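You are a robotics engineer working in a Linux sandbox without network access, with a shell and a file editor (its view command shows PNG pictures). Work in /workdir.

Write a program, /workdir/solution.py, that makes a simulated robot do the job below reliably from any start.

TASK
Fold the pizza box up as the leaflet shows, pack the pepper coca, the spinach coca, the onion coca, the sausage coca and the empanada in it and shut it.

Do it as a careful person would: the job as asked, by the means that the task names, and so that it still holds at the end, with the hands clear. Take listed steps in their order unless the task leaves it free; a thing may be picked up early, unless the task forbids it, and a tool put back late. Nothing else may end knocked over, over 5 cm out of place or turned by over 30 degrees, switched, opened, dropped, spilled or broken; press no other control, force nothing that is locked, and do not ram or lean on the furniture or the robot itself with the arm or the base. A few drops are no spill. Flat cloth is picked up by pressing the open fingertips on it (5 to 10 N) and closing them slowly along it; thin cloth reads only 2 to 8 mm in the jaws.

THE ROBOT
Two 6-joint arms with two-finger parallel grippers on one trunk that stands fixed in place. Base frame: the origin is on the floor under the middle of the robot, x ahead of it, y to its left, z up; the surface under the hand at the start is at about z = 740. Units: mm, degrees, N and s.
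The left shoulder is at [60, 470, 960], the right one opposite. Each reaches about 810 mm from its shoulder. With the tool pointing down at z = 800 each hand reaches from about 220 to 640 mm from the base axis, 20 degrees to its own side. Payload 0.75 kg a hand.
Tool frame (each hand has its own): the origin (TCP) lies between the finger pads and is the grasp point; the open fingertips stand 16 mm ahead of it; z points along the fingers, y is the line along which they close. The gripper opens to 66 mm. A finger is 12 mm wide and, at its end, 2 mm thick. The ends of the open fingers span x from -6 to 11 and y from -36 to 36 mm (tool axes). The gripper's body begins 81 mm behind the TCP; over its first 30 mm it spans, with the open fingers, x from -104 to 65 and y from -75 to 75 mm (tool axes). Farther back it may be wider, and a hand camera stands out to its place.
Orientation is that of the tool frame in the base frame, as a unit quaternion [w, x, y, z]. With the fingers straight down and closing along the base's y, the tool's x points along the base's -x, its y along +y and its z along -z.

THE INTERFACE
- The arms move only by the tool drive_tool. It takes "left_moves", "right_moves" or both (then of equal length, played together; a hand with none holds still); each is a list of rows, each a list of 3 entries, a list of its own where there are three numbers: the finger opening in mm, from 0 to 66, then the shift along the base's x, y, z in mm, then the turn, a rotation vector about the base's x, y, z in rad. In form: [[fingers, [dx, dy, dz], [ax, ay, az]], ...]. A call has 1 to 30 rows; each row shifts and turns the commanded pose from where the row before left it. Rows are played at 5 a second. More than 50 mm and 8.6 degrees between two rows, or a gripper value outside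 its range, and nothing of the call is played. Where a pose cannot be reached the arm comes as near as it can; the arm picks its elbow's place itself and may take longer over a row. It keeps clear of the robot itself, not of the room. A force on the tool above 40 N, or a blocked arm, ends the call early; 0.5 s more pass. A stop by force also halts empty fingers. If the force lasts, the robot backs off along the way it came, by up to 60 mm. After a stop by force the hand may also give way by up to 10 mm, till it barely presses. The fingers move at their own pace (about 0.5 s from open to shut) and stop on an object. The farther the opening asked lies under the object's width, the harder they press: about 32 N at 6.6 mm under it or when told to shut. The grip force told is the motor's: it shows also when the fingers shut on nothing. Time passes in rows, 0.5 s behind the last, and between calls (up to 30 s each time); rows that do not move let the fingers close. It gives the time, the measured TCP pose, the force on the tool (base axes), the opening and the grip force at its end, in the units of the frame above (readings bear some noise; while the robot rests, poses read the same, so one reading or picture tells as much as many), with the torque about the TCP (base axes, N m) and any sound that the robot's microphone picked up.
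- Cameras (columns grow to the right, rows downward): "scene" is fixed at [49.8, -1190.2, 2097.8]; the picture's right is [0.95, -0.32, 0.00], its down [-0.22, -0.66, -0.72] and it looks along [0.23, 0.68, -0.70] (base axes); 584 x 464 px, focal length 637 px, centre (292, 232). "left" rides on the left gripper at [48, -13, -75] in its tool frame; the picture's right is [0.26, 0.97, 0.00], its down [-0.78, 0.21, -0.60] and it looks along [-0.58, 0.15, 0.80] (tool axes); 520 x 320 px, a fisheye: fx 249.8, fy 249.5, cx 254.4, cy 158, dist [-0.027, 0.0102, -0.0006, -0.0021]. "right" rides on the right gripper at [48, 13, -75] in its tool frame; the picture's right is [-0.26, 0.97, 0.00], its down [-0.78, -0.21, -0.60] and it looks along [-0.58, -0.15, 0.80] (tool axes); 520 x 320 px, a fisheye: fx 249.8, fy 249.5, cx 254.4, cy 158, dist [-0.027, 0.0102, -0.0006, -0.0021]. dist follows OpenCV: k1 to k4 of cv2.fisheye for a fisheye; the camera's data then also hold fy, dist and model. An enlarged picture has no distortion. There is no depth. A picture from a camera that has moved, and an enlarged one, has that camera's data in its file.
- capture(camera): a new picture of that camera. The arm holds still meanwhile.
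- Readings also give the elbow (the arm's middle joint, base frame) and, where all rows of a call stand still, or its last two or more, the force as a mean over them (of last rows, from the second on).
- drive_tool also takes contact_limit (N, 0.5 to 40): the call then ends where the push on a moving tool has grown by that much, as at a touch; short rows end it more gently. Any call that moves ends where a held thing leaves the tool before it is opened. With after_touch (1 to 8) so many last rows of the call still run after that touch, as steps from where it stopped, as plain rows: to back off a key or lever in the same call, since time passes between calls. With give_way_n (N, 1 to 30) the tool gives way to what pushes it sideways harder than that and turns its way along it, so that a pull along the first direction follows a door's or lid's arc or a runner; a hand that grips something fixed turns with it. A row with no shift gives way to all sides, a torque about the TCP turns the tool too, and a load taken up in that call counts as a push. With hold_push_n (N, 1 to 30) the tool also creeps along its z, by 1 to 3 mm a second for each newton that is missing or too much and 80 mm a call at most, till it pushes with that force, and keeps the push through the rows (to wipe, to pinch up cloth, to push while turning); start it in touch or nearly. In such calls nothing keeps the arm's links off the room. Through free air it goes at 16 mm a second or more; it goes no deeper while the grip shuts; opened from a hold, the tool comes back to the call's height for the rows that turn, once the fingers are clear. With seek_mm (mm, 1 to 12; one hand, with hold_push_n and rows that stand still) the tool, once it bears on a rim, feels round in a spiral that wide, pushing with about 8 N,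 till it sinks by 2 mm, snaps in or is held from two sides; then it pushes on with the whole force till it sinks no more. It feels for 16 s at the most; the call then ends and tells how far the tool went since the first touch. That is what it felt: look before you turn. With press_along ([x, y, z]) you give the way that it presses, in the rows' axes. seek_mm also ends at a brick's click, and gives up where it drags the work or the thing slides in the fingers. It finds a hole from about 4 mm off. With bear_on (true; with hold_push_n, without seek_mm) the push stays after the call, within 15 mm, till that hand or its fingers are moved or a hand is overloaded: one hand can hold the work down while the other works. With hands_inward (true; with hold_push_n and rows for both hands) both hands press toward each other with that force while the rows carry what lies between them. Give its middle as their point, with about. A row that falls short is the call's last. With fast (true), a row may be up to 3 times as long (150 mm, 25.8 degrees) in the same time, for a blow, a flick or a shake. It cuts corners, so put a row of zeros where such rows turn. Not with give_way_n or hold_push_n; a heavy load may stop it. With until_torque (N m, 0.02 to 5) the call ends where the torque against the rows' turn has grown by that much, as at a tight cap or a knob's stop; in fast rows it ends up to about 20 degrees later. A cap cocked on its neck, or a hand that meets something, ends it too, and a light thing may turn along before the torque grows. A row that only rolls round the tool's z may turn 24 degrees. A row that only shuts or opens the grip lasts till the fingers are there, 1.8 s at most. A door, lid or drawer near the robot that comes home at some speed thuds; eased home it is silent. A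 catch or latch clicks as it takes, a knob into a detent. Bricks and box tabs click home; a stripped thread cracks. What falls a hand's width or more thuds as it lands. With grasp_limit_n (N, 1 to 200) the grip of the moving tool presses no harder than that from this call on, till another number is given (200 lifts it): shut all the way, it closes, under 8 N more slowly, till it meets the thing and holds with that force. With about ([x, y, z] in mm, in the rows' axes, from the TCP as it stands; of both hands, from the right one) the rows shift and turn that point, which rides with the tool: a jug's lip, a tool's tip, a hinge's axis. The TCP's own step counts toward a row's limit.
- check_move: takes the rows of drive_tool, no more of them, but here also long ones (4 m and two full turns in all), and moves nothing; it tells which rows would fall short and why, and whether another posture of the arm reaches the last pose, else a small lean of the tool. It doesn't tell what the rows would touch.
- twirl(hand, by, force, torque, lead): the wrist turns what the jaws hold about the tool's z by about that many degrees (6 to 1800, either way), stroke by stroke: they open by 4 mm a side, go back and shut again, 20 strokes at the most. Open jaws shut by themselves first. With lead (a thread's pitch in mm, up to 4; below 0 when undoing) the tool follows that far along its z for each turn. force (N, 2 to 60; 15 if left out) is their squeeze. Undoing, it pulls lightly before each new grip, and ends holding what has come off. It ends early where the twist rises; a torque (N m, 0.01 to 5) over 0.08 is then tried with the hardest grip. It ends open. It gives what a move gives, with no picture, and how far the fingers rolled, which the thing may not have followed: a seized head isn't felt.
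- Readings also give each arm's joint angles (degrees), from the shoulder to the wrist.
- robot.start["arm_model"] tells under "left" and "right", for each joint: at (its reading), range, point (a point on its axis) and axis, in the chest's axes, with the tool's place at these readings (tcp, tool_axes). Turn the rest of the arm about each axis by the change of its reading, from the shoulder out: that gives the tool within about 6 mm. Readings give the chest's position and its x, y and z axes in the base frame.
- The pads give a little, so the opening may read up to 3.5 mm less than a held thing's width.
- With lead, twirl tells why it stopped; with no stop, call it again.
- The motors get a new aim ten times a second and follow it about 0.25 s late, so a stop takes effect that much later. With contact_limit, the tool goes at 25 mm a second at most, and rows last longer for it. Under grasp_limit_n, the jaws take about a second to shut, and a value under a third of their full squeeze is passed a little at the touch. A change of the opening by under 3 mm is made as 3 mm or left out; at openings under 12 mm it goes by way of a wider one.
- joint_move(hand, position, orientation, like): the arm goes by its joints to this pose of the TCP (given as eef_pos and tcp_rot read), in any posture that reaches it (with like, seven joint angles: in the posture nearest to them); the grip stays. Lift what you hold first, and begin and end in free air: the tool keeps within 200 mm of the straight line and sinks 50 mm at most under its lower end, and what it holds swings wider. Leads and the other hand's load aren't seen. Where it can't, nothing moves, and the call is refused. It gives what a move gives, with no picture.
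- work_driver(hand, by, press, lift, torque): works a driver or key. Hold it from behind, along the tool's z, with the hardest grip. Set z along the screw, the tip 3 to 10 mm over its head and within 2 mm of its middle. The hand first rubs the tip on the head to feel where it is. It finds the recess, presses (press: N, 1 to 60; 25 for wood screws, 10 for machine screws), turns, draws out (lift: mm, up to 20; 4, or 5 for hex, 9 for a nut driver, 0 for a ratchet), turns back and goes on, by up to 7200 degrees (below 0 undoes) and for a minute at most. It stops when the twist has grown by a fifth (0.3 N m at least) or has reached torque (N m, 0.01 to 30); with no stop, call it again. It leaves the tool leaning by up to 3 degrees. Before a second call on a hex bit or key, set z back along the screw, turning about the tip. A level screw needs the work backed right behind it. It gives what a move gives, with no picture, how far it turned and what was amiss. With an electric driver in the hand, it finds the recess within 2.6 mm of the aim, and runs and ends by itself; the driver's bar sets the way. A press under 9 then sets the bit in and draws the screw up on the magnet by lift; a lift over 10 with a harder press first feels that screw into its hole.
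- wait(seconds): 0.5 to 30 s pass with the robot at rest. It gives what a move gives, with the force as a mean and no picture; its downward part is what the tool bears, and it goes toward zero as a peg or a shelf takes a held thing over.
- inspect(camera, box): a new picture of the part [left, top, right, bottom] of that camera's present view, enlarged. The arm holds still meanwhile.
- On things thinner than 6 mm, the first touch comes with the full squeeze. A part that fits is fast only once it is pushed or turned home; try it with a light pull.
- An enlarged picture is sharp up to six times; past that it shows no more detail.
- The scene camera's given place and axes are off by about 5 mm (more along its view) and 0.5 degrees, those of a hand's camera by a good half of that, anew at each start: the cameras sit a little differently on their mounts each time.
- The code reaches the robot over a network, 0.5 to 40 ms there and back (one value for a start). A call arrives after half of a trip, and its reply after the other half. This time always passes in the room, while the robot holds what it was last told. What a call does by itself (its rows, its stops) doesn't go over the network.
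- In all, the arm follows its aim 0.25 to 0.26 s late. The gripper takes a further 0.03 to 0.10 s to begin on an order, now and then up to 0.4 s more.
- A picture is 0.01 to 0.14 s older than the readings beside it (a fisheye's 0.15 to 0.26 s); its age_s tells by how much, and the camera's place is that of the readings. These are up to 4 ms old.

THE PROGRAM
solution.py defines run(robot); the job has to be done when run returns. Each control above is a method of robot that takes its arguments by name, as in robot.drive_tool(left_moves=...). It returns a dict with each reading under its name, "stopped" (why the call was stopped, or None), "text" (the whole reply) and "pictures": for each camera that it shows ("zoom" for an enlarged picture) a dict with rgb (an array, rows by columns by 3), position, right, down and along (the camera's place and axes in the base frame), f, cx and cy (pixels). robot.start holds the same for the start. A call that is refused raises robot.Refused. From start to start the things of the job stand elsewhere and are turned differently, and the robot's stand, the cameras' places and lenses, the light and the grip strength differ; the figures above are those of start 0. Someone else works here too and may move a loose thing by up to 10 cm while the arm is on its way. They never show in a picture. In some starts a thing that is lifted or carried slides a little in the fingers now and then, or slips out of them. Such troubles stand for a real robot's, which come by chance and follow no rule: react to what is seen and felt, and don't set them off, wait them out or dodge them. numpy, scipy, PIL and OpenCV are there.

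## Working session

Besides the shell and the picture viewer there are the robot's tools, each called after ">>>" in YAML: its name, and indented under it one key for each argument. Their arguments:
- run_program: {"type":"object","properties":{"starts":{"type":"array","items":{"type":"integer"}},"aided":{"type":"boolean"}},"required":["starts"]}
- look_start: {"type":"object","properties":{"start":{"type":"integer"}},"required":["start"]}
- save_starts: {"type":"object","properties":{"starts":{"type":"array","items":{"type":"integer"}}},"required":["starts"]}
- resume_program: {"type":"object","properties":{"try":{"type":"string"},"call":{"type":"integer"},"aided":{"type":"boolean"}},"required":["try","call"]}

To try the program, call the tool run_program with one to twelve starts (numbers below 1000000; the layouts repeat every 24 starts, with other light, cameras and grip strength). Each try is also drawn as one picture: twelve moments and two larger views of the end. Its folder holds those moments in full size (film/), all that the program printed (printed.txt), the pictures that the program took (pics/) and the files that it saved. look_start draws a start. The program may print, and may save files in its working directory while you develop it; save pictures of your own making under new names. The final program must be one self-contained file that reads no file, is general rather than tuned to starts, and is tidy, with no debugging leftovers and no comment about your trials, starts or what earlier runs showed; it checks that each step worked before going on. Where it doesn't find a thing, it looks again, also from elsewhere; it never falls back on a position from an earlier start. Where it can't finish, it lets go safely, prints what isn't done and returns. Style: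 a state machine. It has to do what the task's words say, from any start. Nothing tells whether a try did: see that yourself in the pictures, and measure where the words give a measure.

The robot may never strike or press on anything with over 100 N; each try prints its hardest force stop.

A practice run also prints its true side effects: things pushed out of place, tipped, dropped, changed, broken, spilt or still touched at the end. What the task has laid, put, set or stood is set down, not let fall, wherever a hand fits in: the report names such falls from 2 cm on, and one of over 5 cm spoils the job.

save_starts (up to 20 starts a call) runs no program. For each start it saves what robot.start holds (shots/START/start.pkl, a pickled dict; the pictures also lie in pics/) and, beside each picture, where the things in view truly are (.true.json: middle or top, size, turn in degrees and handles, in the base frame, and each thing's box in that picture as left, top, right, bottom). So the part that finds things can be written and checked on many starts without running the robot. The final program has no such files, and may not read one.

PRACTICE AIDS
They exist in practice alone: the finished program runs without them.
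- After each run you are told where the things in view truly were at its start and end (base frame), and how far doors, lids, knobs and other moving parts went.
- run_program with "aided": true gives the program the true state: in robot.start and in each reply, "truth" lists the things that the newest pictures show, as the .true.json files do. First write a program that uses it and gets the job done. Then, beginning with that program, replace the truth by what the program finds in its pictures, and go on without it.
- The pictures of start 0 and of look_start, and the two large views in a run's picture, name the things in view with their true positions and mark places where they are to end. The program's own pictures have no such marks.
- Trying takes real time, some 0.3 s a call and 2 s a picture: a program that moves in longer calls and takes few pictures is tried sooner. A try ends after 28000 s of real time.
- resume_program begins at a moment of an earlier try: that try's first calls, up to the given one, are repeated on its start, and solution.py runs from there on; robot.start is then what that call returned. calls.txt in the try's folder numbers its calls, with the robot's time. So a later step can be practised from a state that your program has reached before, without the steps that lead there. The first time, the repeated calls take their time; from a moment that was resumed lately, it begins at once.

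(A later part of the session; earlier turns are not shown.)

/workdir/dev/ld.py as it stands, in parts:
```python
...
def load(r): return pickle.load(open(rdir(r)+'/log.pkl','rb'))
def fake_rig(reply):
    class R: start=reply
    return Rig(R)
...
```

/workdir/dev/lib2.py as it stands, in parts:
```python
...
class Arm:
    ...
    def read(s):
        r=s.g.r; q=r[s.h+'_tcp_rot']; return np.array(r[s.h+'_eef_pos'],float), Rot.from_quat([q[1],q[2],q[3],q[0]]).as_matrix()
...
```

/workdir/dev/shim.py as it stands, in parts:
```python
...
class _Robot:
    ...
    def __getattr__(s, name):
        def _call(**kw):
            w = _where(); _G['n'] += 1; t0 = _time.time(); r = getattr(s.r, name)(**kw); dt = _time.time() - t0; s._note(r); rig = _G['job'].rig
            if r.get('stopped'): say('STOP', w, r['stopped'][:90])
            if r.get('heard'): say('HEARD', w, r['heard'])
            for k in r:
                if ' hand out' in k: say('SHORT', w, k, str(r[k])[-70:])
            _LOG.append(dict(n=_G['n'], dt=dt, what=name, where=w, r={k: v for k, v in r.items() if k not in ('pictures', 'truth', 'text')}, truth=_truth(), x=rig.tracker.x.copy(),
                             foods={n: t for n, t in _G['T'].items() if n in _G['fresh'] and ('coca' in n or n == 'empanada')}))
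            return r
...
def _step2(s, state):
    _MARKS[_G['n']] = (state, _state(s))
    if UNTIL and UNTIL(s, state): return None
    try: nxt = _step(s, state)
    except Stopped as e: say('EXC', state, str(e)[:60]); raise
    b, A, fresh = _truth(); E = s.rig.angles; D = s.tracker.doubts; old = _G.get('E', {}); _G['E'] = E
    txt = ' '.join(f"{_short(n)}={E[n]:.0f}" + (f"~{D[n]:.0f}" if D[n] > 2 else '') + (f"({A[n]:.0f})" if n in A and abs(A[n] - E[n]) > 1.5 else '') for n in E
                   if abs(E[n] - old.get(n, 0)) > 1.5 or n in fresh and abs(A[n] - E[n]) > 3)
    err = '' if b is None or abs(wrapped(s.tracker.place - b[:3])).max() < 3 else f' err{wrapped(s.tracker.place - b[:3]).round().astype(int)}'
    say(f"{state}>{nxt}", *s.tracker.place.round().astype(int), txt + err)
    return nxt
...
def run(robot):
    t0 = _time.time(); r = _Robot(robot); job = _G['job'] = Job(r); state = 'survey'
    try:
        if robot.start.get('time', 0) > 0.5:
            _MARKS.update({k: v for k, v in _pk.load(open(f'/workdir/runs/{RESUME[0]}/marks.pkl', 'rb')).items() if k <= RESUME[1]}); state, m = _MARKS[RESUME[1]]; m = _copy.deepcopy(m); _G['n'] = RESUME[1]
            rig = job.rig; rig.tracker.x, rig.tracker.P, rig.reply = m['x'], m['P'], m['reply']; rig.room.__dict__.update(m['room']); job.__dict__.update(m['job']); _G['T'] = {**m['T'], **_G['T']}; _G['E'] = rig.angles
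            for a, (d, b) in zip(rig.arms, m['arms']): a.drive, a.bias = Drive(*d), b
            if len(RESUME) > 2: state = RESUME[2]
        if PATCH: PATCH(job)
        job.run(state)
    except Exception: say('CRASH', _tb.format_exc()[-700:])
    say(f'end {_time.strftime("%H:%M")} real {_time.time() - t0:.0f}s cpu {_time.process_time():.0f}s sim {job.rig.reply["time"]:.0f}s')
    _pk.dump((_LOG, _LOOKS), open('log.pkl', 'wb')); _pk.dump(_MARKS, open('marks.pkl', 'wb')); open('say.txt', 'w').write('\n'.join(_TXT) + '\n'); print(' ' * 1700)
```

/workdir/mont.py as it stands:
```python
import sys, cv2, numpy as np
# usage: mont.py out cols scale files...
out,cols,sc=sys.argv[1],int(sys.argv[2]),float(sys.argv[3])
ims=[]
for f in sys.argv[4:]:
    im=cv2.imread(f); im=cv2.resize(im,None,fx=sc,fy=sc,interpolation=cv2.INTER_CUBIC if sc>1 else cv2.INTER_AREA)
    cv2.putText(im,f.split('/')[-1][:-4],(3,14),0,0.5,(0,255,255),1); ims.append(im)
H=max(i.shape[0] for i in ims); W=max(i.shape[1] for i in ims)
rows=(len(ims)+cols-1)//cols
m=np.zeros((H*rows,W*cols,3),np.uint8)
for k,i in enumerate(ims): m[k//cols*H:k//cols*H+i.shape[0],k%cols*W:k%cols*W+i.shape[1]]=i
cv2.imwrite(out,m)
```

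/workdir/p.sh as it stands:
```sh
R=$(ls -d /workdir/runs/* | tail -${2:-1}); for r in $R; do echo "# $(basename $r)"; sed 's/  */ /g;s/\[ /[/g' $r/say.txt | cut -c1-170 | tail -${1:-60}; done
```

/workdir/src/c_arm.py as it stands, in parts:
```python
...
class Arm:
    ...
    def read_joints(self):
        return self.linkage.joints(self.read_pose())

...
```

```bash
cd /workdir; sh p.sh 40 4
```

```text
# 082_start0
210 EXC fold_ears the box is not where it was
218 recover>fold_ears 469 158 189 LBE=1~10(-41)
222 NOFIT 222 look:1101<sight
222 EXC fold_ears the box is not where it was
230 recover>fold_ears 469 158 189 LFE=-39 LBE=1~10(-41)
234 NOFIT 234 look:1101<sight
234 EXC fold_ears the box is not where it was
242 recover>fold_ears 469 158 189 LBE=1~10(-41)
246 NOFIT 246 look:1101<sight
246 EXC fold_ears the box is not where it was
254 recover>fold_ears 468 157 189 RFE=-43(-45) LBE=1~10(-41)
265 fold_ears>fold_ears 381 182 165 WT=-3~2(0) LBE=1~10(-41)
270 NOFIT 270 look:1101<sight
270 EXC fold_ears the box is not where it was
273 SHORT park:1080<make_way<fly right hand out of reach, approached as far as the arm can row 4 (row 4: the arm is stretched; short by 20.0 mm and 0.0 degrees)
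284 recover>fold_ears 381 181 165 
285 SHORT touch_down:1309<take right hand out of reach, approached as far as the arm can row 21 (row 21: the arm is stretched; short by 3.0 mm and 3.0 degrees)
289 NOFIT 289 look:1101<sight
289 EXC fold_ears the box is not where it was
292 SHORT park:1080<make_way<fly right hand out of reach, approached as far as the arm can row 4 (row 4: the arm is stretched; short by 11.0 mm and 0.0 degrees)
302 SHORT fly:1069<inspect<recover right hand out of reach, approached as far as the arm can row 3 (row 3: the arm is stretched; short by 12.0 mm and 0.0 degrees)
303 recover>fold_ears 382 182 165 LBE=1~10(-41)
303 CRASH state = self.step(state)
 File "solution.py", line 2214, in _step2
 try: nxt = _step(s, state)
 ~~~~~^^^^^^^^^^
 File "solution.py", line 1964, in step
 return getattr(self, state)()
 ~~~~~~~~~~~~~~~~~~~~^^
 File "solution.py", line 2113, in fold_ears
 if self.perform(twist, "ears", f"folding the {name}", 6, [name]):
 ~~~~~~~~~~~~^^^^^^^^^^^^^^^^^^^^^^^^^^^^^^^^^^^^^^^^^^^^^^^^^
 File "solution.py", line 2043, in perform
 self.attempt(what, most)
 ~~~~~~~~~~~~^^^^^^^^^^^^
 File "solution.py", line 1970, in attempt
 raise Stuck(f"{what} did not work in {most} tries")
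<run_path>.Stuck: folding the right front ear did not work in 6 tries

303 end 18:45 real 1257s cpu 51s sim 757s
# 082_start14
224 fold_front>fold_front 371 4 0 FW=47(50) WT=54(36) IW=47~2(64) RS=92 RFE=79~3(88) LFE=79~3(85) err[4 -2 1]
240 NOFIT 240 look:1101<inspect<perform
242 NOFIT 242 look:1101<inspect<perform
252 fold_front>fold_front 370 6 -1 FW=90~10(51) WT=80(33) IW=99~13(63) LFE=79~3(86)
252 fold_front>lock_front 370 6 -1 FW=90~10(51) WT=80(33) IW=99~13(63) LFE=79~3(86)
254 NOFIT 254 look:1101<sight
254 EXC lock_front the box is not where it was
256 NOFIT 256 look:1101<inspect<recover
266 recover>lock_front 370 6 -1 FW=95~2(51) WT=80~2(33) IW=99~13(63) LFE=79~3(86)
268 NOFIT 268 look:1101<sight
268 EXC lock_front the box is not where it was
270 NOFIT 270 look:1101<inspect<recover
280 recover>lock_front 370 6 -1 FW=96(51) WT=80~2(33) IW=99~13(63) LFE=79~3(86)
282 NOFIT 282 look:1101<sight
282 EXC lock_front the box is not where it was
286 NOFIT 286 look:1101<inspect<recover
290 NOFIT 290 look:1101<inspect<recover
294 recover>lock_front 369 6 -1 FW=93(51) WT=80~3(33) IW=99~13(63) RFE=83(88) LFE=85
296 NOFIT 296 look:1101<sight
296 EXC lock_front the box is not where it was
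301 NOFIT 301 look:1101<inspect<recover
305 NOFIT 305 look:1101<inspect<recover
309 recover>lock_front 369 6 -1 FW=92(51) WT=80~3(33) IW=99~13(63)
309 CRASH 14, in _step2
 try: nxt = _step(s, state)
 ~~~~~^^^^^^^^^^
 File "solution.py", line 1964, in step
 return getattr(self, state)()
 ~~~~~~~~~~~~~~~~~~~~^^
 File "solution.py", line 2128, in lock_front
 if not self.perform(PressTop(self.rig), "front", "pressing the tabs home", 4, FRONT_CHAIN, 2.5):
 ~~~~~~~~~~~~^^^^^^^^^^^^^^^^^^^^^^^^^^^^^^^^^^^^^^^^^^^^^^^^^^^^^^^^^^^^^^^^^^^^^^^^^^^^
 File "solution.py", line 2043, in perform
 self.attempt(what, most)
 ~~~~~~~~~~~~^^^^^^^^^^^^
 File "solution.py", line 1970, in attempt
 raise Stuck(f"{what} did not work in {most} tries")
<run_path>.Stuck: pressing the tabs home did not work in 4 tries

309 end 18:47 real 1383s cpu 54s sim 761s
# 082_start21
156 fold_ears>fold_ears 369 41 162 RFE=79 LBE=0~10(-29)
169 fold_ears>fold_ears 371 39 162 LFE=79 LBE=-27(-29)
181 fold_ears>fold_ears 398 2 151 
183 STOP touch_down:1310<take stopped in row 10 (right hand): the force on the tool passed its limit at 47 N (the readin
183 EXC fold_ears stopped in row 10 (right hand): the force on the tool passed
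187 recover>fold_ears 398 2 151 err[0 -3 1]
189 STOP touch_down:1310<take stopped in row 10 (right hand): the force on the tool passed its limit at 45 N (the readin
189 EXC fold_ears stopped in row 10 (right hand): the force on the tool passed
193 recover>fold_ears 397 1 151 err[-1 -4 1]
195 STOP touch_down:1310<take stopped in row 10 (right hand): the force on the tool passed its limit at 47 N (the readin
195 EXC fold_ears stopped in row 10 (right hand): the force on the tool passed
199 recover>fold_ears 398 1 151 err[0 -4 1]
201 STOP touch_down:1310<take stopped in row 10 (right hand): the force on the tool passed its limit at 50 N (the readin
201 EXC fold_ears stopped in row 10 (right hand): the force on the tool passed
205 recover>fold_ears 397 1 151 err[-1 -4 1]
207 STOP touch_down:1310<take stopped in row 10 (right hand): the force on the tool passed its limit at 49 N (the readin
207 EXC fold_ears stopped in row 10 (right hand): the force on the tool passed
211 recover>fold_ears 398 2 151 err[0 -3 1]
213 STOP touch_down:1310<take stopped in row 10 (right hand): the force on the tool passed its limit at 49 N (the readin
213 EXC fold_ears stopped in row 10 (right hand): the force on the tool passed
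227 recover>fold_ears 398 3 150 
227 CRASH 
 state = self.step(state)
 File "solution.py", line 2214, in _step2
 try: nxt = _step(s, state)
 ~~~~~^^^^^^^^^^
 File "solution.py", line 1964, in step
 return getattr(self, state)()
 ~~~~~~~~~~~~~~~~~~~~^^
 File "solution.py", line 2113, in fold_ears
 if self.perform(twist, "ears", f"folding the {name}", 6, [name]):
 ~~~~~~~~~~~~^^^^^^^^^^^^^^^^^^^^^^^^^^^^^^^^^^^^^^^^^^^^^^^^^
 File "solution.py", line 2043, in perform
 self.attempt(what, most)
 ~~~~~~~~~~~~^^^^^^^^^^^^
 File "solution.py", line 1970, in attempt
 raise Stuck(f"{what} did not work in {most} tries")
<run_path>.Stuck: folding the right back ear did not work in 6 tries

227 end 18:39 real 909s cpu 34s sim 578s
# 082_start5
148 fold_ears>fold_ears 382 47 165 RFE=79 LBE=0~10(-39)
161 fold_ears>fold_ears 385 45 165 LS=94 LFE=-38 LBE=-8~8(-39) err[4 -3 -1]
175 fold_ears>fold_ears 384 46 165 LFE=79 LBE=-26(-39) err[2 -3 -1]
177 STOP touch_down:1310<take stopped in row 10 (right hand): the force on the tool passed its limit at 45 N (the readin
177 EXC fold_ears stopped in row 10 (right hand): the force on the tool passed
181 recover>fold_ears 382 47 165 LBE=-26(-39)
183 STOP touch_down:1310<take stopped in row 9 (right hand): the force on the tool passed its limit at 48 N (the reading
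183 EXC fold_ears stopped in row 9 (right hand): the force on the tool passed 
187 recover>fold_ears 382 47 165 LBE=-26(-39)
189 STOP touch_down:1310<take stopped in row 10 (right hand): the force on the tool passed its limit at 48 N (the readin
189 EXC fold_ears stopped in row 10 (right hand): the force on the tool passed
193 recover>fold_ears 382 47 165 LBE=-26~2(-39)
195 STOP touch_down:1310<take stopped in row 9 (right hand): the force on the tool passed its limit at 46 N (the reading
195 EXC fold_ears stopped in row 9 (right hand): the force on the tool passed 
199 recover>fold_ears 382 47 165 LBE=-26~2(-39)
201 STOP touch_down:1310<take stopped in row 9 (right hand): the force on the tool passed its limit at 43 N (the reading
201 EXC fold_ears stopped in row 9 (right hand): the force on the tool passed 
205 recover>fold_ears 382 47 165 LBE=-26~2(-39)
207 STOP touch_down:1310<take stopped in row 9 (right hand): the force on the tool passed its limit at 46 N (the reading
207 EXC fold_ears stopped in row 9 (right hand): the force on the tool passed 
216 recover>fold_ears 382 46 165 LBE=-37(-39) err[0 -3 -1]
216 CRASH 
 state = self.step(state)
 File "solution.py", line 2214, in _step2
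 try: nxt = _step(s, state)
 ~~~~~^^^^^^^^^^
 File "solution.py", line 1964, in step
 return getattr(self, state)()
 ~~~~~~~~~~~~~~~~~~~~^^
 File "solution.py", line 2113, in fold_ears
 if self.perform(twist, "ears", f"folding the {name}", 6, [name]):
 ~~~~~~~~~~~~^^^^^^^^^^^^^^^^^^^^^^^^^^^^^^^^^^^^^^^^^^^^^^^^^
 File "solution.py", line 2043, in perform
 self.attempt(what, most)
 ~~~~~~~~~~~~^^^^^^^^^^^^
 File "solution.py", line 1970, in attempt
 raise Stuck(f"{what} did not work in {most} tries")
<run_path>.Stuck: folding the right back ear did not work in 6 tries

216 end 18:38 real 830s cpu 34s sim 509s
```

```bash
cd /workdir; sed -i "s/say('CRASH', _tb.format_exc()\[-700:\])/say('CRASH', ' '.join(f'{f.name}:{f.lineno}' for f in _tb.extract_tb(_sys.exc_info()[2])[-3:]), repr(_sys.exc_info()[1])[:200])/; s/say('STOP', w, r\['stopped'\]\[:90\])/say('STOP', w, re.sub('stopped in|the force on the tool passed its limit| hand', '', r['stopped'])[:34])/; s/except Stopped as e: say('EXC', state, str(e)\[:60\]); raise/except Stopped as e: 'stopped in' in str(e) or say('EXC', str(e)[:40]); raise/; s/say('SHORT', w, k, str(r\[k\])\[-70:\])/say('SHORT', w, k[:5], str(r[k])[-60:])/" dev/shim.py; for s in 0:210 5:150 14:224 21:156; do echo "# $s"; awk -v n=${s#*:} '$1+0<n && $1+0>0' runs/082_start${s%:*}/say.txt | sed 's/fold_sides>fold_sides/S/;s/fold_ears>fold_ears/E/;s/  */ /g;s/stopped in//;s/the force on the tool passed its limit//' | grep -v EXC| cut -c1-110; done
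```

```text
# 0:210
26 survey>fold_sides 442 130 178 err[ 0 -4 -1]
43 S 453 151 187 RS=11(10)
56 S 441 149 189 
64 STOP  row 1 (left hand):  at 40 N (the readings
67 SHORT fly:1069<inspect<recover left hand out of reach, approached as far as the arm can row 3 (row 3: the a
70 recover>fold_sides 433 151 190 
89 S 413 138 198 LS=3(4)
106 S 392 134 200 LS=13
121 S 397 140 203 RS=88(86) RFE=-7 RBE=-0~10(-8) err[-4 0 0]
131 STOP  row 2 (left hand):  at 40 N (the readings
135 recover>fold_sides 421 148 199 RBE=-9
152 S 421 147 199 LS=95 LFE=1~10(-41) LBE=1~10(-41)
160 STOP  row 13 (left hand):  at 40 N (the reading
170 recover>fold_sides 443 155 195 LFE=1~10(-41)
179 STOP  row 2 (left hand):  at 40 N (the readings
187 recover>fold_sides 466 161 190 LBE=1~10(-41)
205 S 468 159 189 RS=98 RFE=-8~10(-45) RBE=-44 LBE=1~10(-41)
205 fold_sides>fold_ears 468 159 189 RFE=-8~10(-45) LBE=1~10(-41)
# 5:150
26 survey>fold_sides 399 74 178 
43 S 402 79 177 RS=11
55 S 396 72 179 err[ 2 -4 0]
70 S 393 71 179 LS=3 err[ 1 -5 -1]
88 S 375 78 179 LS=12 err[ 1 -6 -1]
101 S 383 47 167 
116 S 387 46 166 RS=91 RFE=0~10(-28) RBE=-29
133 S 385 47 165 RFE=0~10(-28) LS=96 LFE=2(-39) LBE=0~10(-39)
133 fold_sides>fold_ears 385 47 165 RFE=0~10(-28) LFE=2(-39) LBE=0~10(-39)
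148 E 382 47 165 RFE=79 LBE=0~10(-39)
# 14:224
26 survey>fold_sides 465 -65 13 
37 S 414 -18 20 
38 SHORT fly:1069<fly<sight left hand out of reach, approached as far as the arm can row 9 (row 9: the arm is 
55 S 404 -38 28 RS=8 err[ 3 -8 0]
68 STOP  row 2 (right hand): the held thing left the tool; the commanded pose is now the
72 S 402 -33 30 LS=6
90 NOFIT 90 look:1101<inspect<perform
93 S 441 -7 22 LS=12(10)
111 S 440 -12 23 RS=94 RFE=-32 RBE=0~10(-32) err[ 3 -4 0]
127 S 443 -10 25 RBE=0~10(-32) LS=89 LFE=-11(-13) LBE=0~10(-13) err[-1 -3 0]
127 fold_sides>fold_ears 443 -10 25 RBE=0~10(-32) LBE=0~10(-13) err[-1 -3 0]
138 E 371 2 0 RBE=-32 LBE=-1(-13)
151 E 373 0 0 RS=91 RFE=79 LBE=-1(-13) err[ 3 -2 1]
163 E 371 1 -1 LFE=79 LBE=-1(-13)
178 E 372 1 0 RS=88 RBE=97
193 E 373 3 0 LBE=98 err[3 0 0]
193 fold_ears>fold_front 373 3 0 err[3 0 0]
# 21:156
26 survey>fold_sides 375 15 171 err[-1 -3 0]
41 S 375 17 171 
59 S 374 17 171 RS=13(10)
60 SHORT fly:1069<fly<sight right hand out of reach, approached as far as the arm can row 10 (row 10: the arm 
75 S 361 14 168 err[-3 -5 0]
93 NOFIT 93 look:1101<inspect<perform
94 SHORT fly:1069<inspect<perform right hand out of reach, approached as far as the arm can row 4 (row 4: the 
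97 S 339 21 159 LS=9
108 S 371 42 164 
123 S 375 38 164 RS=91 RFE=0~10(-25) RBE=-25
141 S 368 36 162 RFE=0~10(-25) LS=93 LFE=-29 LBE=0~10(-29) err[-1 -6 0]
141 fold_sides>fold_ears 368 36 162 RFE=0~10(-25) LBE=0~10(-29) err[-1 -6 0]
```

```bash
cd /workdir; cat dev/tr.py; python3 dev/tr.py 082_start5 27 88 RS,LS | cut -c1-150
```

```text
"trace of calls: python3 dev/tr.py run from to [crease shorts]"
exec(open('/workdir/dev/ld.py').read())
L,K=load(sys.argv[1]); a,b=int(sys.argv[2]),int(sys.argv[3]); names=sys.argv[4].split(',') if len(sys.argv)>4 else []
rig=fake_rig(pickle.load(open('/workdir/shots/0/start.pkl','rb'))); last={}
for l in L:
    if not a<=l['n']<=b or 'time' not in l['r'] or l['where'][:3] in ('fly','par','tou'): continue
    box,A,fresh=l['truth']; r=l['r']; out=[l['n'],l['where'].split('<')[0][:16],f"t{r['time']:.0f}"]
    if box is not None: out.append('box %.0f %.0f %.0f'%tuple(box[:3])+(f' /{box[3]:.0f}' if box[3]>1 else ''))
    out+= [f"{short(n)}={v:.0f}" for n,v in A.items() if short(n) in names and n in fresh]
    rig.reply=r; rig.tracker.x=l['x']
    for arm in rig.arms:
        if arm.name in l.get('drive',{}) and l['drive'][arm.name][4].any() or arm.name in l.get('drive',{}) and arm.pose[2,3]<830:
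            arm.drive=Drive(*l['drive'][arm.name]); Rb=rig.box[:3,:3]; p=placed(inverse(rig.box)@arm.pose,[2.5,0,16])
            out.append(f"|{arm.name[0]} {p.round().astype(int)} miss{(Rb.T@arm.miss()).round().astype(int)} ff{(Rb.T@arm.drive.force).round().astype(int)} F{(Rb.T@arm.felt).round().astype(int)} w{arm.width:.0f} G{r[arm.name+'_grip_force']:.0f}")
    print(' '.join(' '.join(map(str,out)).split()).replace('[ ','['))
29 hover:1268 t55 box 399 76 179 RS=0 LS=0 |l [123 0 12] miss[0 0 0] ff[0 0 0] F[0 0 2] w66 G0
30 t57 box 399 76 179 RS=0 LS=0 |l [123 2 4] miss[1 0 -2] ff[0 0 -12] F[2 -3 21] w66 G0
31 t59 box 399 76 179 RS=0 LS=0 |l [127 1 3] miss[-5 0 1] ff[-2 0 -20] F[6 -2 25] w57 G1
32 t59 box 399 76 179 RS=0 LS=0 |l [127 1 3] miss[-5 1 1] ff[-2 0 -24] F[4 0 29] w56 G1
33 t61 box 398 76 179 RS=0 LS=-0 |l [129 0 4] miss[-2 1 2] ff[-2 0 -26] F[6 -1 24] w50 G1
34 t62 box 398 76 179 RS=5 LS=-0 |l [128 1 6] miss[0 1 2] ff[-2 0 -32] F[7 2 26] w49 G21
35 t62 box 399 76 178 RS=9 LS=-0 |l [128 1 8] miss[0 1 1] ff[-2 0 -34] F[9 1 30] w49 G21
36 t63 box 399 76 178 RS=12 LS=-0 |l [127 0 9] miss[0 2 2] ff[-2 0 -33] F[11 2 32] w49 G21
37 t64 box 400 76 177 RS=16 LS=-0 |l [125 -1 11] miss[0 2 2] ff[-2 0 -28] F[10 3 29] w49 G20
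38 t65 box 401 76 177 RS=20 LS=-0 |l [125 -1 13] miss[-1 2 2] ff[-2 0 -25] F[11 3 27] w49 G21
39 t66 box 401 76 177 RS=25 LS=-0 |l [123 -1 16] miss[-1 2 2] ff[-2 0 -22] F[11 2 28] w49 G20
40 t67 box 401 76 177 RS=32 LS=-0 |l [122 -1 18] miss[-2 2 2] ff[-2 0 -20] F[11 4 27] w49 G20
41 t68 box 400 77 177 RS=9 LS=-0 |l [121 0 20] miss[-1 1 0] ff[0 0 -4] F[3 0 8] w48 G0
42 t71 box 400 77 177 RS=9 LS=-0 |l [124 3 70] miss[0 0 0] ff[0 0 0] F[-4 6 -2] w66 G0
46 hover:1268 t75 box 400 77 177 RS=9 LS=-0 |l [-124 -63 11] miss[0 0 0] ff[0 0 0] F[9 -6 2] w66 G0
47 t78 box 400 77 177 RS=9 LS=0 |l [-124 -63 3] miss[1 0 -1] ff[0 0 -12] F[5 -2 17] w65 G0
48 t79 box 400 77 177 RS=9 LS=0 |l [-122 -64 3] miss[0 1 0] ff[2 0 -20] F[-7 3 16] w60 G10
49 t80 box 400 77 177 RS=9 LS=1 |l [-122 -64 3] miss[0 1 0] ff[2 0 -28] F[-14 8 23] w60 G10
50 t82 box 399 77 178 RS=9 LS=4 |l [-122 -65 5] miss[0 1 -1] ff[2 0 -31] F[-18 10 25] w57 G10
51 t83 box 396 77 179 RS=9 LS=8 |l [-119 -67 7] miss[-2 2 0] ff[2 0 -30] F[-14 6 22] w53 G12
52 t84 box 393 76 179 RS=9 LS=0 |l [-113 -70 7] miss[-6 3 3] ff[2 0 -33] F[-13 6 27] w40 G0
53 t86 box 394 76 179 RS=9 LS=0 |l [-115 -68 9] miss[-4 1 1] ff[0 0 -4] F[1 -2 1] w39 G0
54 t88 box 394 76 179 RS=9 LS=0 |l [-124 -63 72] miss[0 0 0] ff[0 0 0] F[12 -6 0] w66 G0
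58 hover:1268 t92 box 394 76 179 RS=9 LS=0 |l [-123 -64 21] miss[0 0 0] ff[0 0 0] F[-2 1 3] w66 G0
59 hover:1270 t92 box 394 76 179 RS=9 LS=0 |l [-121 -65 10] miss[0 0 0] ff[0 0 0] F[9 -6 2] w66 G0
60 t94 box 394 76 179 RS=9 LS=0 |l [-125 -63 3] miss[1 -1 -1] ff[0 0 -12] F[12 -7 21] w65 G0
61 t101 box 394 76 179 RS=9 LS=0 |l [-122 -63 3] miss[1 0 0] ff[2 0 -20] F[-6 2 16] w61 G10
62 t102 box 394 76 179 RS=9 LS=0 |l [-122 -63 3] miss[1 0 0] ff[2 0 -28] F[-12 7 25] w61 G10
63 t103 box 394 76 179 RS=9 LS=4 |l [-122 -63 4] miss[0 0 0] ff[2 0 -30] F[-11 7 28] w61 G24
64 t104 box 394 76 179 RS=9 LS=9 |l [-122 -64 7] miss[0 1 0] ff[2 0 -30] F[-14 6 26] w60 G24
65 t104 box 393 76 179 RS=9 LS=13 |l [-121 -64 9] miss[0 0 0] ff[2 0 -31] F[-16 8 25] w60 G22
66 t105 box 393 76 179 RS=9 LS=17 |l [-120 -64 11] miss[-1 1 0] ff[2 0 -32] F[-15 6 28] w60 G22
67 t106 box 391 76 180 RS=9 LS=2 |l [-115 -65 11] miss[-4 1 2] ff[2 0 -27] F[-10 5 21] w47 G0
68 t109 box 392 76 180 RS=9 LS=2 |l [-116 -63 12] miss[-3 -1 1] ff[0 0 -4] F[1 -2 0] w46 G0
69 t111 box 392 76 180 RS=9 LS=2 |l [-125 -62 69] miss[0 0 0] ff[0 0 0] F[11 -6 0] w66 G0
73 hover:1268 t114 box 392 76 180 RS=9 LS=2 |l [-123 -64 19] miss[0 0 0] ff[0 0 0] F[-2 2 2] w66 G0
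74 hover:1270 t115 box 392 76 180 RS=9 LS=2 |l [-121 -65 9] miss[0 0 0] ff[0 0 0] F[6 -5 2] w66 G0
75 t117 box 392 76 180 RS=9 LS=2 |l [-126 -64 3] miss[2 0 -1] ff[0 0 -12] F[5 -2 17] w65 G0
76 t119 box 392 76 180 RS=9 LS=2 |l [-123 -64 3] miss[1 1 -1] ff[2 0 -20] F[-6 2 16] w60 G8
77 t120 box 392 76 180 RS=9 LS=2 |l [-123 -64 3] miss[1 1 -1] ff[2 0 -28] F[-12 7 23] w60 G8
78 t121 box 390 76 180 RS=9 LS=6 |l [-123 -65 5] miss[0 1 0] ff[2 0 -32] F[-9 6 29] w56 G10
79 t122 box 390 76 180 RS=9 LS=11 |l [-123 -66 7] miss[0 0 0] ff[2 0 -32] F[-15 10 25] w55 G22
80 t123 box 389 76 -179 RS=9 LS=15 |l [-120 -67 9] miss[-2 1 0] ff[2 0 -33] F[-15 7 26] w55 G22
81 t124 box 388 75 -179 RS=9 LS=18 |l [-118 -68 11] miss[-2 2 1] ff[2 0 -33] F[-17 8 25] w55 G21
82 t125 box 384 74 -177 RS=9 LS=18 |l [-114 -71 12] miss[-3 4 2] ff[2 0 -29] F[-12 4 20] w48 G15
83 t126 box 382 72 -176 RS=9 LS=24 |l [-111 -72 14] miss[-2 2 0] ff[2 0 -31] F[-15 7 25] w47 G22
84 t127 box 380 71 -174 RS=9 LS=28 |l [-107 -74 17] miss[-2 3 0] ff[2 0 -29] F[-14 7 23] w46 G21
85 t128 box 380 69 -173 RS=9 LS=34 |l [-103 -76 19] miss[-2 3 0] ff[2 0 -28] F[-11 6 22] w46 G21
86 t130 box 379 75 -175 RS=9 LS=10 |l [-103 -74 19] miss[-3 2 0] ff[0 0 -4] F[1 -1 -1] w46 G0
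87 t132 box 374 84 -180 LS=10 |l [-126 -64 71] miss[0 0 0] ff[0 0 0] F[10 -7 1] w66 G0
```

```bash
cd /workdir; python3 dev/tr.py 082_start14 194 240 FW,WT,IW,RS,LS,RFE,LFE | sed 's/box [0-9 -]*//' | cut -c1-170; cat dev/front.py | sed -n 1,200p | grep -n "def \|#" | head -30
```

```text
196 hover:1268 t566 LFE=79 FW=-0 WT=0 IW=-0 RFE=79 RS=88 |l [103 56 63] miss[0 0 0] ff[0 0 0] F[2 -1 2] w30 G0
197 take:1393 t567 LFE=79 FW=-0 WT=0 IW=-0 RFE=79 RS=88 |l [101 51 29] miss[1 -1 1] ff[0 0 0] F[-6 5 2] w30 G0
198 take:1394 t568 LFE=79 FW=-0 WT=0 IW=-0 RFE=79 RS=88 |l [101 51 28] miss[1 -1 2] ff[0 0 0] F[-5 4 1] w2 G27
201 hover:1268 t574 LFE=79 FW=-0 WT=0 IW=-0 RFE=79 RS=88 |r [-3 -188 29] miss[0 0 0] ff[0 0 0] F[0 -1 3] w60 G0
202 hover:1270 t574 LFE=79 FW=-0 WT=0 IW=-0 RFE=79 RS=88 |r [-1 -187 31] miss[0 0 0] ff[0 0 0] F[-3 -1 0] w60 G0
203 raise_wall:1706 t575 LFE=79 FW=-0 WT=0 IW=-0 RFE=79 RS=88 |r [3 -185 23] miss[-3 0 -2] ff[0 0 0] F[-2 -2 2] w60 G0
204 raise_wall:1709 t577 /11 LFE=79 FW=0 WT=0 IW=-0 RFE=79 RS=76 |l [100 50 67] miss[3 0 8] ff[0 0 0] F[1 0 -4] w2 G27
205 raise_wall:1710 t578 /11 LFE=79 FW=0 WT=0 IW=-0 RFE=79 RS=76 |r [2 -162 21] miss[-2 3 0] ff[0 0 0] F[-3 -5 1] w60 G1
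206 hold_upright:169 t581 LFE=79 FW=6 WT=3 IW=2 RFE=79 RS=91 |l [99 53 27] miss[1 -3 2] ff[0 0 -14] F[8 -9 8] w2 G27
207 raise_wall:1712 t586 LFE=79 FW=32 WT=1 IW=1 RFE=88 RS=92
211 hover:1268 t590 LFE=79 FW=32 WT=1 IW=1 RFE=88 RS=92 |r [1 -212 19] miss[0 0 0] ff[0 0 0] F[-8 -8 19] w59 G0
212 hover:1270 t591 LFE=79 FW=32 WT=1 IW=1 RFE=88 RS=92 |r [1 -212 19] miss[0 0 0] ff[0 0 0] F[-9 -8 21] w59 G0
213 roll:1728 t598 LFE=89 LS=88 FW=87 WT=72 IW=72 RFE=90 RS=92
214 roll:1728 t599 LFE=89 LS=88 FW=88 WT=61 IW=91 RFE=90 RS=92 |r [-4 -76 4] miss[4 -4 8] ff[0 0 -1] F[-3 -1 9] w30 G24
215 squeeze:1735 t600 LFE=89 LS=88 FW=88 WT=60 IW=92 RFE=90 RS=92 |r [-4 -76 4] miss[4 -2 6] ff[0 0 0] F[-8 -11 7] w30 G24
216 squeeze:1735 t601 LFE=89 LS=88 FW=88 WT=60 IW=92 RFE=90 RS=92 |r [-3 -76 4] miss[3 -2 6] ff[0 0 0] F[-9 -11 7] w30 G24
217 squeeze:1735 t603 LFE=90 LS=88 FW=88 WT=60 IW=92 RFE=90 RS=92 |r [-2 -76 4] miss[2 -2 6] ff[0 -4 0] F[-4 3 9] w30 G25
218 squeeze:1735 t604 LFE=90 LS=88 FW=88 WT=60 IW=92 RFE=90 RS=92 |r [-1 -76 4] miss[1 -2 6] ff[0 -4 3] F[-2 5 5] w30 G24
219 squeeze:1735 t605 LFE=89 LS=88 FW=88 WT=56 IW=99 RFE=90 RS=92 |r [7 -82 5] miss[-7 4 5] ff[0 -8 3] F[-5 3 3] w28 G25
220 squeeze:1735 t607 LFE=90 LS=88 FW=89 WT=44 IW=113 RFE=90 RS=92 |r [8 -87 5] miss[-8 8 5] ff[0 -8 6] F[3 12 -4] w25 G24
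221 squeeze:1735 t608 LFE=90 LS=88 FW=89 WT=42 IW=115 RFE=90 RS=92 |r [13 -94 6] miss[-13 14 4] ff[0 -12 6] F[-3 10 -2] w25 G24
222 t611 LFE=85 LS=88 FW=50 WT=36 IW=64 RFE=88 RS=92
223 let_go:1401 t613 LFE=85 LS=88 FW=50 WT=36 IW=64 RFE=88 RS=92
228 hover:1268 t622 LFE=85 LS=88 FW=50 IW=64 |l [-103 57 67] miss[0 0 0] ff[0 0 0] F[0 0 2] w30 G0
229 hover:1270 t623 LFE=85 LS=88 FW=50 IW=64 |l [-105 56 64] miss[0 0 0] ff[0 0 0] F[1 -1 2] w30 G0
230 take:1393 t624 LFE=85 LS=88 FW=50 IW=64 |l [-104 52 29] miss[1 -2 1] ff[0 0 0] F[-2 4 2] w30 G0
231 take:1394 t625 LFE=84 LS=87 FW=49 IW=64 |l [-104 51 29] miss[1 -1 1] ff[0 0 0] F[-2 3 1] w2 G27
232 hold_upright:169 t627 /2 LFE=89 LS=92 FW=49 IW=64 |l [-103 50 28] miss[2 0 1] ff[0 0 -14] F[-2 0 14] w2 G27
234 hover:1268 t631 /2 LFE=88 LS=92 FW=49 WT=36 IW=64 RFE=88 RS=92 |r [0 -128 67] miss[0 0 0] ff[0 0 0] F[1 0 2] w60 G0
235 hover:1270 t632 /2 LFE=88 LS=92 FW=49 WT=36 IW=64 RFE=88 RS=92 |r [-1 -127 66] miss[0 0 0] ff[0 0 0] F[-3 -3 2] w60 G0
236 roll:1728 t635 LFE=90 LS=92 FW=90 WT=58 IW=104 RFE=90 RS=92 |r [4 -85 11] miss[-4 6 0] ff[0 0 -1] F[1 0 5] w23 G1
237 squeeze:1735 t636 LFE=90 LS=92 FW=90 WT=63 IW=117 RFE=90 RS=92 |r [6 -90 10] miss[-6 8 0] ff[0 0 0] F[2 -1 5] w8 G15
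238 t638 /3 LFE=89 LS=92 FW=51 WT=33 IW=63 RFE=88 RS=91
239 let_go:1401 t641 LFE=86 LS=88 FW=51 WT=33 IW=63 RFE=88 RS=91
1:def side_holder(g,H,work,lift=0,v=50):
9:def front(g,h):
11:    def tool(vz,t,w,f,F=None,k=1):
13:    def tip(fw,top,r): return [0,1.5]+51.2*e(fw)+6.5*e(fw+min(top*.6,90))+r*e(fw+top)+2*e(fw+top-90)
14:    def under(vz,f): return tool(vz,35,60,f,k=-1)
15:    def up(f): return [under([0,1.5]+r*e(th),f) for th,r in ((12,90),(25,86),(40,84),(55,84),(70,84),(85,84),(70,84),(55,84),(42,84),(45,125))]
16:    def one(fw,top,f,N=0): return tool(tip(fw,top,40),36,60,f,-N*g.B@np.r_[0,e(fw+top-90)])
17:    def two(top,t,f,N=0,sq=0,r=40,push=2):
19:    def ways(f): return [[one(30,0,f),one(45,0,f),one(60,0,f),one(75,3,f),one(88,8,f,2)],[one(90,25,f,3),one(90,42,f,3)],[one(90,55,f,4),two(70,33,f,3)],
```

```bash
cd /workdir; sed -n 20,60p dev/front.py | cut -c1-220; ls runs/062*/ runs/063*/ | head -30; tail -22 runs/062*/out.txt 2>/dev/null | cut -c1-170; tail -c 1500 runs/062*/printed.txt
```

```text
        [two(85,25,f,4),two(100,15,f,4)],[two(112,8,f,4),two(124,3,f,4,1)],[two(136,0,f,3,2,42),two(148,0,f,3,2,44)],[two(158,0,f,1,3,45,0)]]
    m,f=max((margin(a,up(f)+sum(ways(f),[]),True),f) for f in(1,-1)); W=ways(f); print('roll',m)
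    T,su=side_holder(g,H,[W[2][-1],W[4][-1],W[-1][-1]],45); s0=ang(g,('right' if su>0 else 'left')+' side',85)
    g.fly(h,*under((-125,70),f)[:3]); g.mv(h,under((-120,14),f),free=True); g.mv(h,under((-118,4),f),step=6)
    pinch(g,H,T); g.mv(H,(T[0]+Z*45,),step=12); g.ang(f"lifted IW z {g.T['inner wall']['centre'][2]}")
    g.mv(h,under((-93,4),f),step=8); g.mv(H,T,(None,None,None,-Z*8),(*turned(T,g.W(su*101.5,0,1.5),-su*g.V,92-s0),None,-Z*14),step=12); g.ang('under'); g.truebox()
    g.mv(h,*up(f)[:6],step=12); g.ang('raised'); g.mv(h,*up(f)[6:],step=15); g.ang('back'); g.truebox(); W=ways(f)
    p,R=W[0][0][:2]; g.mv(h,(p-g.V*25+Z*60,R,60),(p-g.V*25,),free=True)
    for k,part in enumerate(W):
        g.mv(h,*part,step=12,late=k>1); g.ang(f"{a.miss()} w{g.r[h+'_width']:.0f} G{g.r[h+'_grip_force']:.0f} F{a.F()}")
    for push,lift in ((0,0),(0,0),(-4,0),(-4,3),(-8,3),(-8,6),(-12,6)):
        w=g.r[h+'_width']; p,R,_,_=tool((-1.5,10),0,w,f,k=-1); g.mv(h,(p,R,0,g.V*push+Z*lift),(None,),(None,),step=5); g.ang(f"sq {a.miss()} w{g.r[h+'_width']:.1f} F{a.F()}")
        if g.r[h+'_width']<10: break
    g.mv(h,(None,None,None,[0,0,0]))
    g.mv(h,(None,None,50),(None,),(None,)); g.ang('open'); g.mv(h,(a.aim()[0]+Z*80,),free=True); unpinch(g,H); park(g,*SH); g.zoom(g.W(0,-60,30),300); g.ang()
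runs/062_start21/:
calls.txt
film
film.png
log.pkl
marks.pkl
pics
printed.txt
solution.py

runs/063_start21/:
calls.txt
film
film.png
log.pkl
marks.pkl
pics
printed.txt
solution.py
                                                                                                                                                                                                                                                                                                                                                                                                                                                                                                                                                                                                                                                                                                                                                                                                                                                                                                                                                                                                                                                                                                                                                                                                                                                                                                                                                                                                                                                                                                                                                           
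```

```bash
cd /workdir; for r in 061 062 063; do echo "# $r"; grep -v '^ *$' runs/${r}_start21/printed.txt | sed 's/  */ /g' | tail -16 | cut -c1-150; done; cat last.sh
```

```text
# 061
holder (1, 1, -20, np.float64(1.1), 68)
311 lifted IW z 766.0 box 363 10 766 -180 10 RFE=83 RS=77 LFE=79
313 under box 365 11 741 -180 RFE=83 FW=4 WT=2 IW=2 RS=90 LFE=79
314 raised box 366 9 741 180 RFE=89 FW=75 WT=7 IW=6 RS=91 LFE=88 LS=85
315 back box 366 9 741 180 RFE=87 FW=34 RS=91 LFE=79
317 [ 0.9 -0.2 3.8] w59 G0 F[-4. 4.7 1.6] box 366 9 742 180 RFE=90 FW=87 WT=5 IW=4 RS=92 LFE=89 LS=84
318 [ 0.2 -2.8 4.7] w60 G0 F[-3.9 5.5 4.6] box 366 9 741 180 RFE=91 FW=91 WT=27 IW=13 RS=91 LFE=92 LS=84
319 [ 0.4 -3.5 5.9] w51 G0 F[-2.7 5.5 5.3] box 366 9 741 180 RFE=91 FW=91 WT=61 IW=13 RS=91 LFE=95 LS=85
320 [ 2.6 -0.9 5.6] w48 G0 F[-4. 3.6 4.4] box 366 8 741 180 RFE=90 FW=90 WT=94 IW=11 RS=91 LFE=90 LS=90
321 [3.2 0.9 3.8] w41 G1 F[-2.4 4.6 6.7] box 366 8 741 180 RFE=90 FW=90 WT=99 IW=28 RS=91 LFE=90 LS=90
322 [6.1 0.8 6.3] w29 G5 F[0. 0. 3.6] box 366 9 741 180 RFE=90 FW=90 WT=98 IW=55 RS=92 LFE=90 LS=90
323 [7.1 7.1 0.7] w23 G21 F[ 2.8 -10.1 -2.3] box 365 9 741 -180 RFE=90 FW=89 WT=95 IW=66 RS=92 LFE=90 LS=90
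324 shut w23.0 box 365 10 741 -180 RFE=90 FW=89 WT=94 IW=66 RS=92 LFE=90 LS=90
325 open box 365 10 741 -180 RFE=90 FW=89 WT=94 IW=59 RS=92 LFE=90 LS=90
329 box 365 11 741 -180 FW=51 WT=54 IW=33
329 == front box 365 11 741 -180 FW=51 WT=54 IW=33
# 062
313 under box 365 12 741 -180 RFE=83 FW=5 WT=2 IW=2 RS=90 LFE=79
314 raised box 366 9 741 179 RFE=89 FW=75 WT=7 IW=6 RS=91 LFE=88 LS=85
315 back box 366 9 741 179 RFE=87 FW=34 RS=91 LFE=79
317 [ 1.4 -0.9 5.6] w59 G0 F[-4.2 4.8 0.9] box 366 9 742 179 RFE=90 FW=87 WT=5 IW=4 RS=92 LFE=89 LS=84
318 [ 1.6 -2.4 6.8] w59 G0 F[-4. 7.4 4.4] box 366 9 741 179 RFE=92 FW=91 WT=31 IW=13 RS=91 LFE=92 LS=84
319 [ 1.3 -4.2 7.7] w51 G0 F[-4. 6.3 4.4] box 366 9 741 179 RFE=92 FW=91 WT=64 IW=12 RS=91 LFE=96 LS=86
320 [ 4.1 -1. 7.4] w48 G0 F[-2. 3.4 4.5] box 366 9 741 179 RFE=90 FW=90 WT=96 IW=10 RS=91 LFE=90 LS=90
321 [ 4.3 -0.2 5.5] w40 G1 F[-2.4 4. 6.3] box 366 9 741 179 RFE=90 FW=90 WT=98 IW=30 RS=91 LFE=90 LS=90
322 [ 4.4 -0.6 5. ] w32 G1 F[ 1. -1.4 4.1] box 366 9 741 179 RFE=90 FW=90 WT=97 IW=55 RS=91 LFE=90 LS=90
323 [6. 0.2 6. ] w26 G10 F[ 1.4 -5. 10.2] box 366 9 741 180 RFE=90 FW=89 WT=97 IW=63 RS=91 LFE=90 LS=90
324 sq [ 6.1 -0.3 4.6] w24.4 F[ 0.5 -2.8 11.3] box 366 9 741 180 RFE=90 FW=89 WT=92 IW=70 RS=91 LFE=90 LS=90
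325 sq [ 5.8 -1.3 4.6] w20.0 F[-0.3 -0.8 0.6] box 366 9 741 179 RFE=90 FW=89 WT=82 IW=85 RS=92 LFE=90 LS=90
326 sq [ 3.5 -3.8 4.9] w8.5 F[-4.5 -6.1 -0.6] box 367 8 741 179 RFE=90 FW=90 WT=71 IW=109 RS=91 LFE=90 LS=90
328 open box 367 8 741 179 RFE=90 FW=90 WT=78 IW=101 RS=91 LFE=90 LS=90
332 box 366 10 741 180 RFE=90 FW=90 WT=79
332 == front box 366 10 741 180 RFE=90 FW=90 WT=79
# 063
raise (np.float64(-7.079359013384083), 'roll5')
352 tilted flap z 793.0 box 361 75 761 -180 13 L=-4 FW=90 WT=82 IW=98
353 near box 361 75 762 -180 13 L=-4 FW=90 WT=82 IW=98
354 w2.8 box 360 75 759 -180 11 FW=90 WT=82 LF=18 IW=98
355 down box 361 71 743 -180 1 L=8 FW=90 WT=82 LF=12 IW=98
356 [-0.9 5.4 5.2] [ 0.1 -0.8 -5.7] box 361 71 746 -180 3 L=36 FW=90 WT=82 LF=-2 IW=98
357 [-1.7 4.4 11.5] [ -9.1 -12.8 -6.6] box 364 70 754 -178 8 L=80 FW=90 WT=82 LF=-10 IW=98
359 let go box 361 71 742 -180 FW=90 WT=82 IW=98
359 == lid box 361 71 742 -180 FW=90 WT=82 IW=98
368 right lid wing 0 ('platform', np.float64(2.2), 1) |50 0 w0 m2 |100 0 w0 m2 |155 0 w0 m3 box 361 71 742 -180 FW=90 WT=82 IW=98
368 == wing1 box 361 71 742 -180 FW=90 WT=82 IW=98
377 left lid wing 1 ('roll5', np.float64(1.9), 2) |50 46 w2 m4 |100 98 w2 m2 |155 141 w4 m9 box 360 70 741 180 LLW=73 FW=90 WT=82 LF=-2 IW=98
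377 == wing2 box 360 70 741 180 LLW=73 FW=90 WT=82 LF=-2 IW=98
386 lid flap 2 ('sing', np.float64(-0.4), 13) |50 48 w2 m3 |100 95 w2 m5 |120 114 w2 m5 box 360 70 741 -180 L=31 FW=90 WT=83 LF=57 IW=98
386 == flap box 360 70 741 -180 L=31 FW=90 WT=83 LF=57 IW=98
389 == park box 360 70 741 -180 L=31 FW=90 WT=82 LF=57 IW=97
# usage: last.sh [cols scale] : prints last run's log and makes view/a.png
R=$(ls -d runs/* | tail -1); grep -v '^ *$' $R/printed.txt | cut -c1-170 | tail -${3:-60}
python3 mont.py view/a.png ${1:-3} ${2:-0.8} $(ls $R/pics/*.png | grep -v /000_)
```

```bash
cd /workdir; cat > dev/t_dt.py <<'E'
exec(open('/workdir/dev/ld.py').read())
from collections import defaultdict
for r in sys.argv[1:]:
    L,K=load(r); D=defaultdict(lambda:np.zeros(3)); t=0
    for l in L:
        t2=l['r'].get('time',t); D[l['what']]+=[1,l['dt'],t2-t]; t=t2
    print(r,{k:v.round().astype(int).tolist() for k,v in D.items()})
E
python3 dev/t_dt.py 082_start14 082_start5; python3 - <<'E'
exec(open('/workdir/dev/ld.py').read())
rig=fake_rig(pickle.load(open('/workdir/shots/0/start.pkl','rb')))
for r in ('082_start0','082_start14','082_start21','082_start5'):
    L,K=load(r); o=[]
    for l in L:
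        for h in('left','right'):
            q=l['r'].get(h+'_joint angles')
            if q is not None and h in l.get('drive',{}): rig.reply=l['r']; o.append(rig.arms[h=='right'].read_joints()[2])
    print(r,np.sort(o)[:8])
    print([v[:75] for l in L for k,v in l['r'].items() if ' hand out' in k][:3])
E
python3 dev/tr.py 082_start0 122 205 RS,LS | cut -c1-150 | grep -v hover | head -42
```

```text
082_start14 {'drive_tool': [227, 953, 578], 'capture': [76, 70, 0], 'wait': [6, 306, 183]}
082_start5 {'drive_tool': [171, 586, 387], 'capture': [41, 40, 0], 'wait': [4, 167, 122]}
082_start0 [14.1 15.4 16.1 19.1 20.4 39.7 42.6 43.1]
['row 3 (row 3: the arm is stretched; short by 8.0 mm and 0.0 degrees)', 'row 4 (row 4: the arm is stretched; short by 20.0 mm and 0.0 degrees)', 'row 21 (row 21: the arm is stretched; short by 3.0 mm and 3.0 degrees)']
082_start14 [14.8 36.9 41.8 43.3 44.3 44.8 45.3 45.8]
['row 9 (row 9: the arm is stretched; short by 4.0 mm and 2.0 degrees)']
082_start21 [16.8 18.6 36.5 37.  38.5 39.  40.9 41.4]
['row 10 (row 10: the arm is stretched; short by 5.0 mm and 1.0 degrees)', 'row 4 (row 4: the arm is stretched; short by 12.0 mm and 0.0 degrees)']
082_start5 [28.  40.  40.4 42.5 43.3 43.7 45.4 45.7]
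[]
129 t269 box 401 141 -157 RS=86 |l [76 -59 45] miss[-1 2 1] ff[0 0 0] F[1 -5 2] w60 G0
130 t272 box 401 140 -157 RS=146 |l [38 -59 30] miss[-2 2 -7] ff[-2 0 -5] F[9 -14 29] w61 G3
131 t273 box 402 140 -157 RS=147 |l [38 -58 29] miss[0 -7 -11] ff[0 0 0] F[1 -3 8] w60 G2
132 recover:2011 t275 box 402 140 -157 RS=147 LS=12 |l [38 -58 30] miss[0 -7 -11] ff[0 0 0] F[2 -1 7] w60 G1 |r [-19 90 41] miss[18 22 -37] ff[0 0 0] 
133 recover:2012 t277 box 422 148 -161 RS=87
141 find_table:1537 t294 box 422 148 -161 RS=87 LS=12 |l [-127 -39 2] miss[0 -1 1] ff[0 0 -9] F[-2 1 10] w60 G0
142 t296 box 422 148 -161 RS=87 LS=13 |l [-119 -36 4] miss[-2 -5 0] ff[3 0 0] F[-5 0 -3] w60 G2
143 t302 box 421 147 -161 RS=87 LS=138 |l [-39 -33 33] miss[1 -8 -8] ff[2 0 -4] F[-6 2 12] w60 G1
144 t302 box 421 147 -161 RS=87 LS=141 |l [-38 -33 31] miss[2 -8 -11] ff[2 0 -4] F[-4 1 13] w60 G0
145 t303 box 421 147 -161 RS=87 LS=143 |l [-37 -33 30] miss[3 -8 -13] ff[2 0 -4] F[-4 0 17] w60 G0
146 t304 box 421 147 -161 RS=87 LS=145 |l [-37 -33 28] miss[3 -8 -14] ff[2 0 -4] F[-5 1 20] w60 G0
147 wait:1061 t335 box 420 147 -160 RS=87 LS=159
148 wait:1061 t365 box 420 147 -160 RS=87 LS=160
149 t368 box 420 147 -160 RS=87 LS=96 |l [-79 -40 46] miss[1 0 -2] ff[0 0 0] F[6 -6 1] w60 G0
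150 t369 box 420 147 -160 RS=87 LS=96
151 lift_off:1319 t371 box 421 148 -160 RS=87 LS=96
159 t388 box 421 148 -160 RS=87 LS=96 |l [76 -27 44] miss[-1 2 2] ff[0 0 0] F[2 -5 2] w60 G0
160 t391 box 422 147 -161 RS=144 LS=96 |l [39 -29 31] miss[-1 1 -3] ff[0 0 0] F[2 -3 8] w60 G1
161 recover:2011 t393 box 423 147 -161 RS=144 LS=96 |l [39 -29 31] miss[-1 0 -3] ff[0 0 0] F[2 -2 6] w60 G1 |r [-25 96 41] miss[23 17 -36] ff[0 0 0] F
162 recover:2012 t394 box 443 156 -165 RS=87 LS=96
177 t427 box 443 155 -165 RS=87 LS=96 |l [78 -27 44] miss[-2 2 2] ff[0 0 0] F[3 -4 1] w60 G0
178 t430 box 443 155 -165 RS=146 LS=96 |l [39 -29 28] miss[-3 4 -5] ff[-2 0 -5] F[14 -19 30] w61 G5
179 t431 box 444 154 -165 RS=146 LS=96 |l [39 -28 29] miss[0 0 -1] ff[0 0 0] F[3 -3 9] w60 G2
180 recover:2011 t433 box 445 154 -165 RS=145 LS=96 |l [40 -28 29] miss[0 -1 -1] ff[0 0 0] F[2 0 7] w60 G1 |r [-23 96 43] miss[20 17 -38] ff[0 0 0] F[
181 recover:2012 t435 box 467 162 -169 RS=87
195 t461 box 467 162 -169 RS=87 LS=96 |l [77 -26 44] miss[-1 2 1] ff[0 0 0] F[4 -4 1] w60 G0
196 t464 box 467 162 -169 RS=148 LS=96 |l [36 -31 28] miss[0 6 -5] ff[-2 0 -5] F[14 -13 24] w61 G5
197 t465 box 467 162 -169 RS=150 LS=96 |l [35 -31 26] miss[-1 6 -7] ff[-2 0 -5] F[15 -14 26] w61 G5
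198 t466 box 467 162 -169 RS=152 LS=96 |l [34 -31 25] miss[0 6 -8] ff[-2 0 -5] F[15 -15 28] w61 G5
199 t467 box 467 162 -169 RS=156 LS=96 |l [33 -31 22] miss[0 6 -7] ff[-2 0 -5] F[13 -13 25] w61 G5
200 wait:1061 t498 box 469 161 -170 RS=162 LS=95
201 wait:1061 t528 box 470 160 -170 RS=162 LS=95
202 t530 box 470 160 -170 RS=97 LS=95 |l [73 -25 45] miss[2 0 0] ff[0 0 0] F[-5 7 -4] w60 G0
203 t532 box 470 160 -170 RS=97 LS=95
204 lift_off:1319 t534 box 470 160 -170 RS=97 LS=95
```

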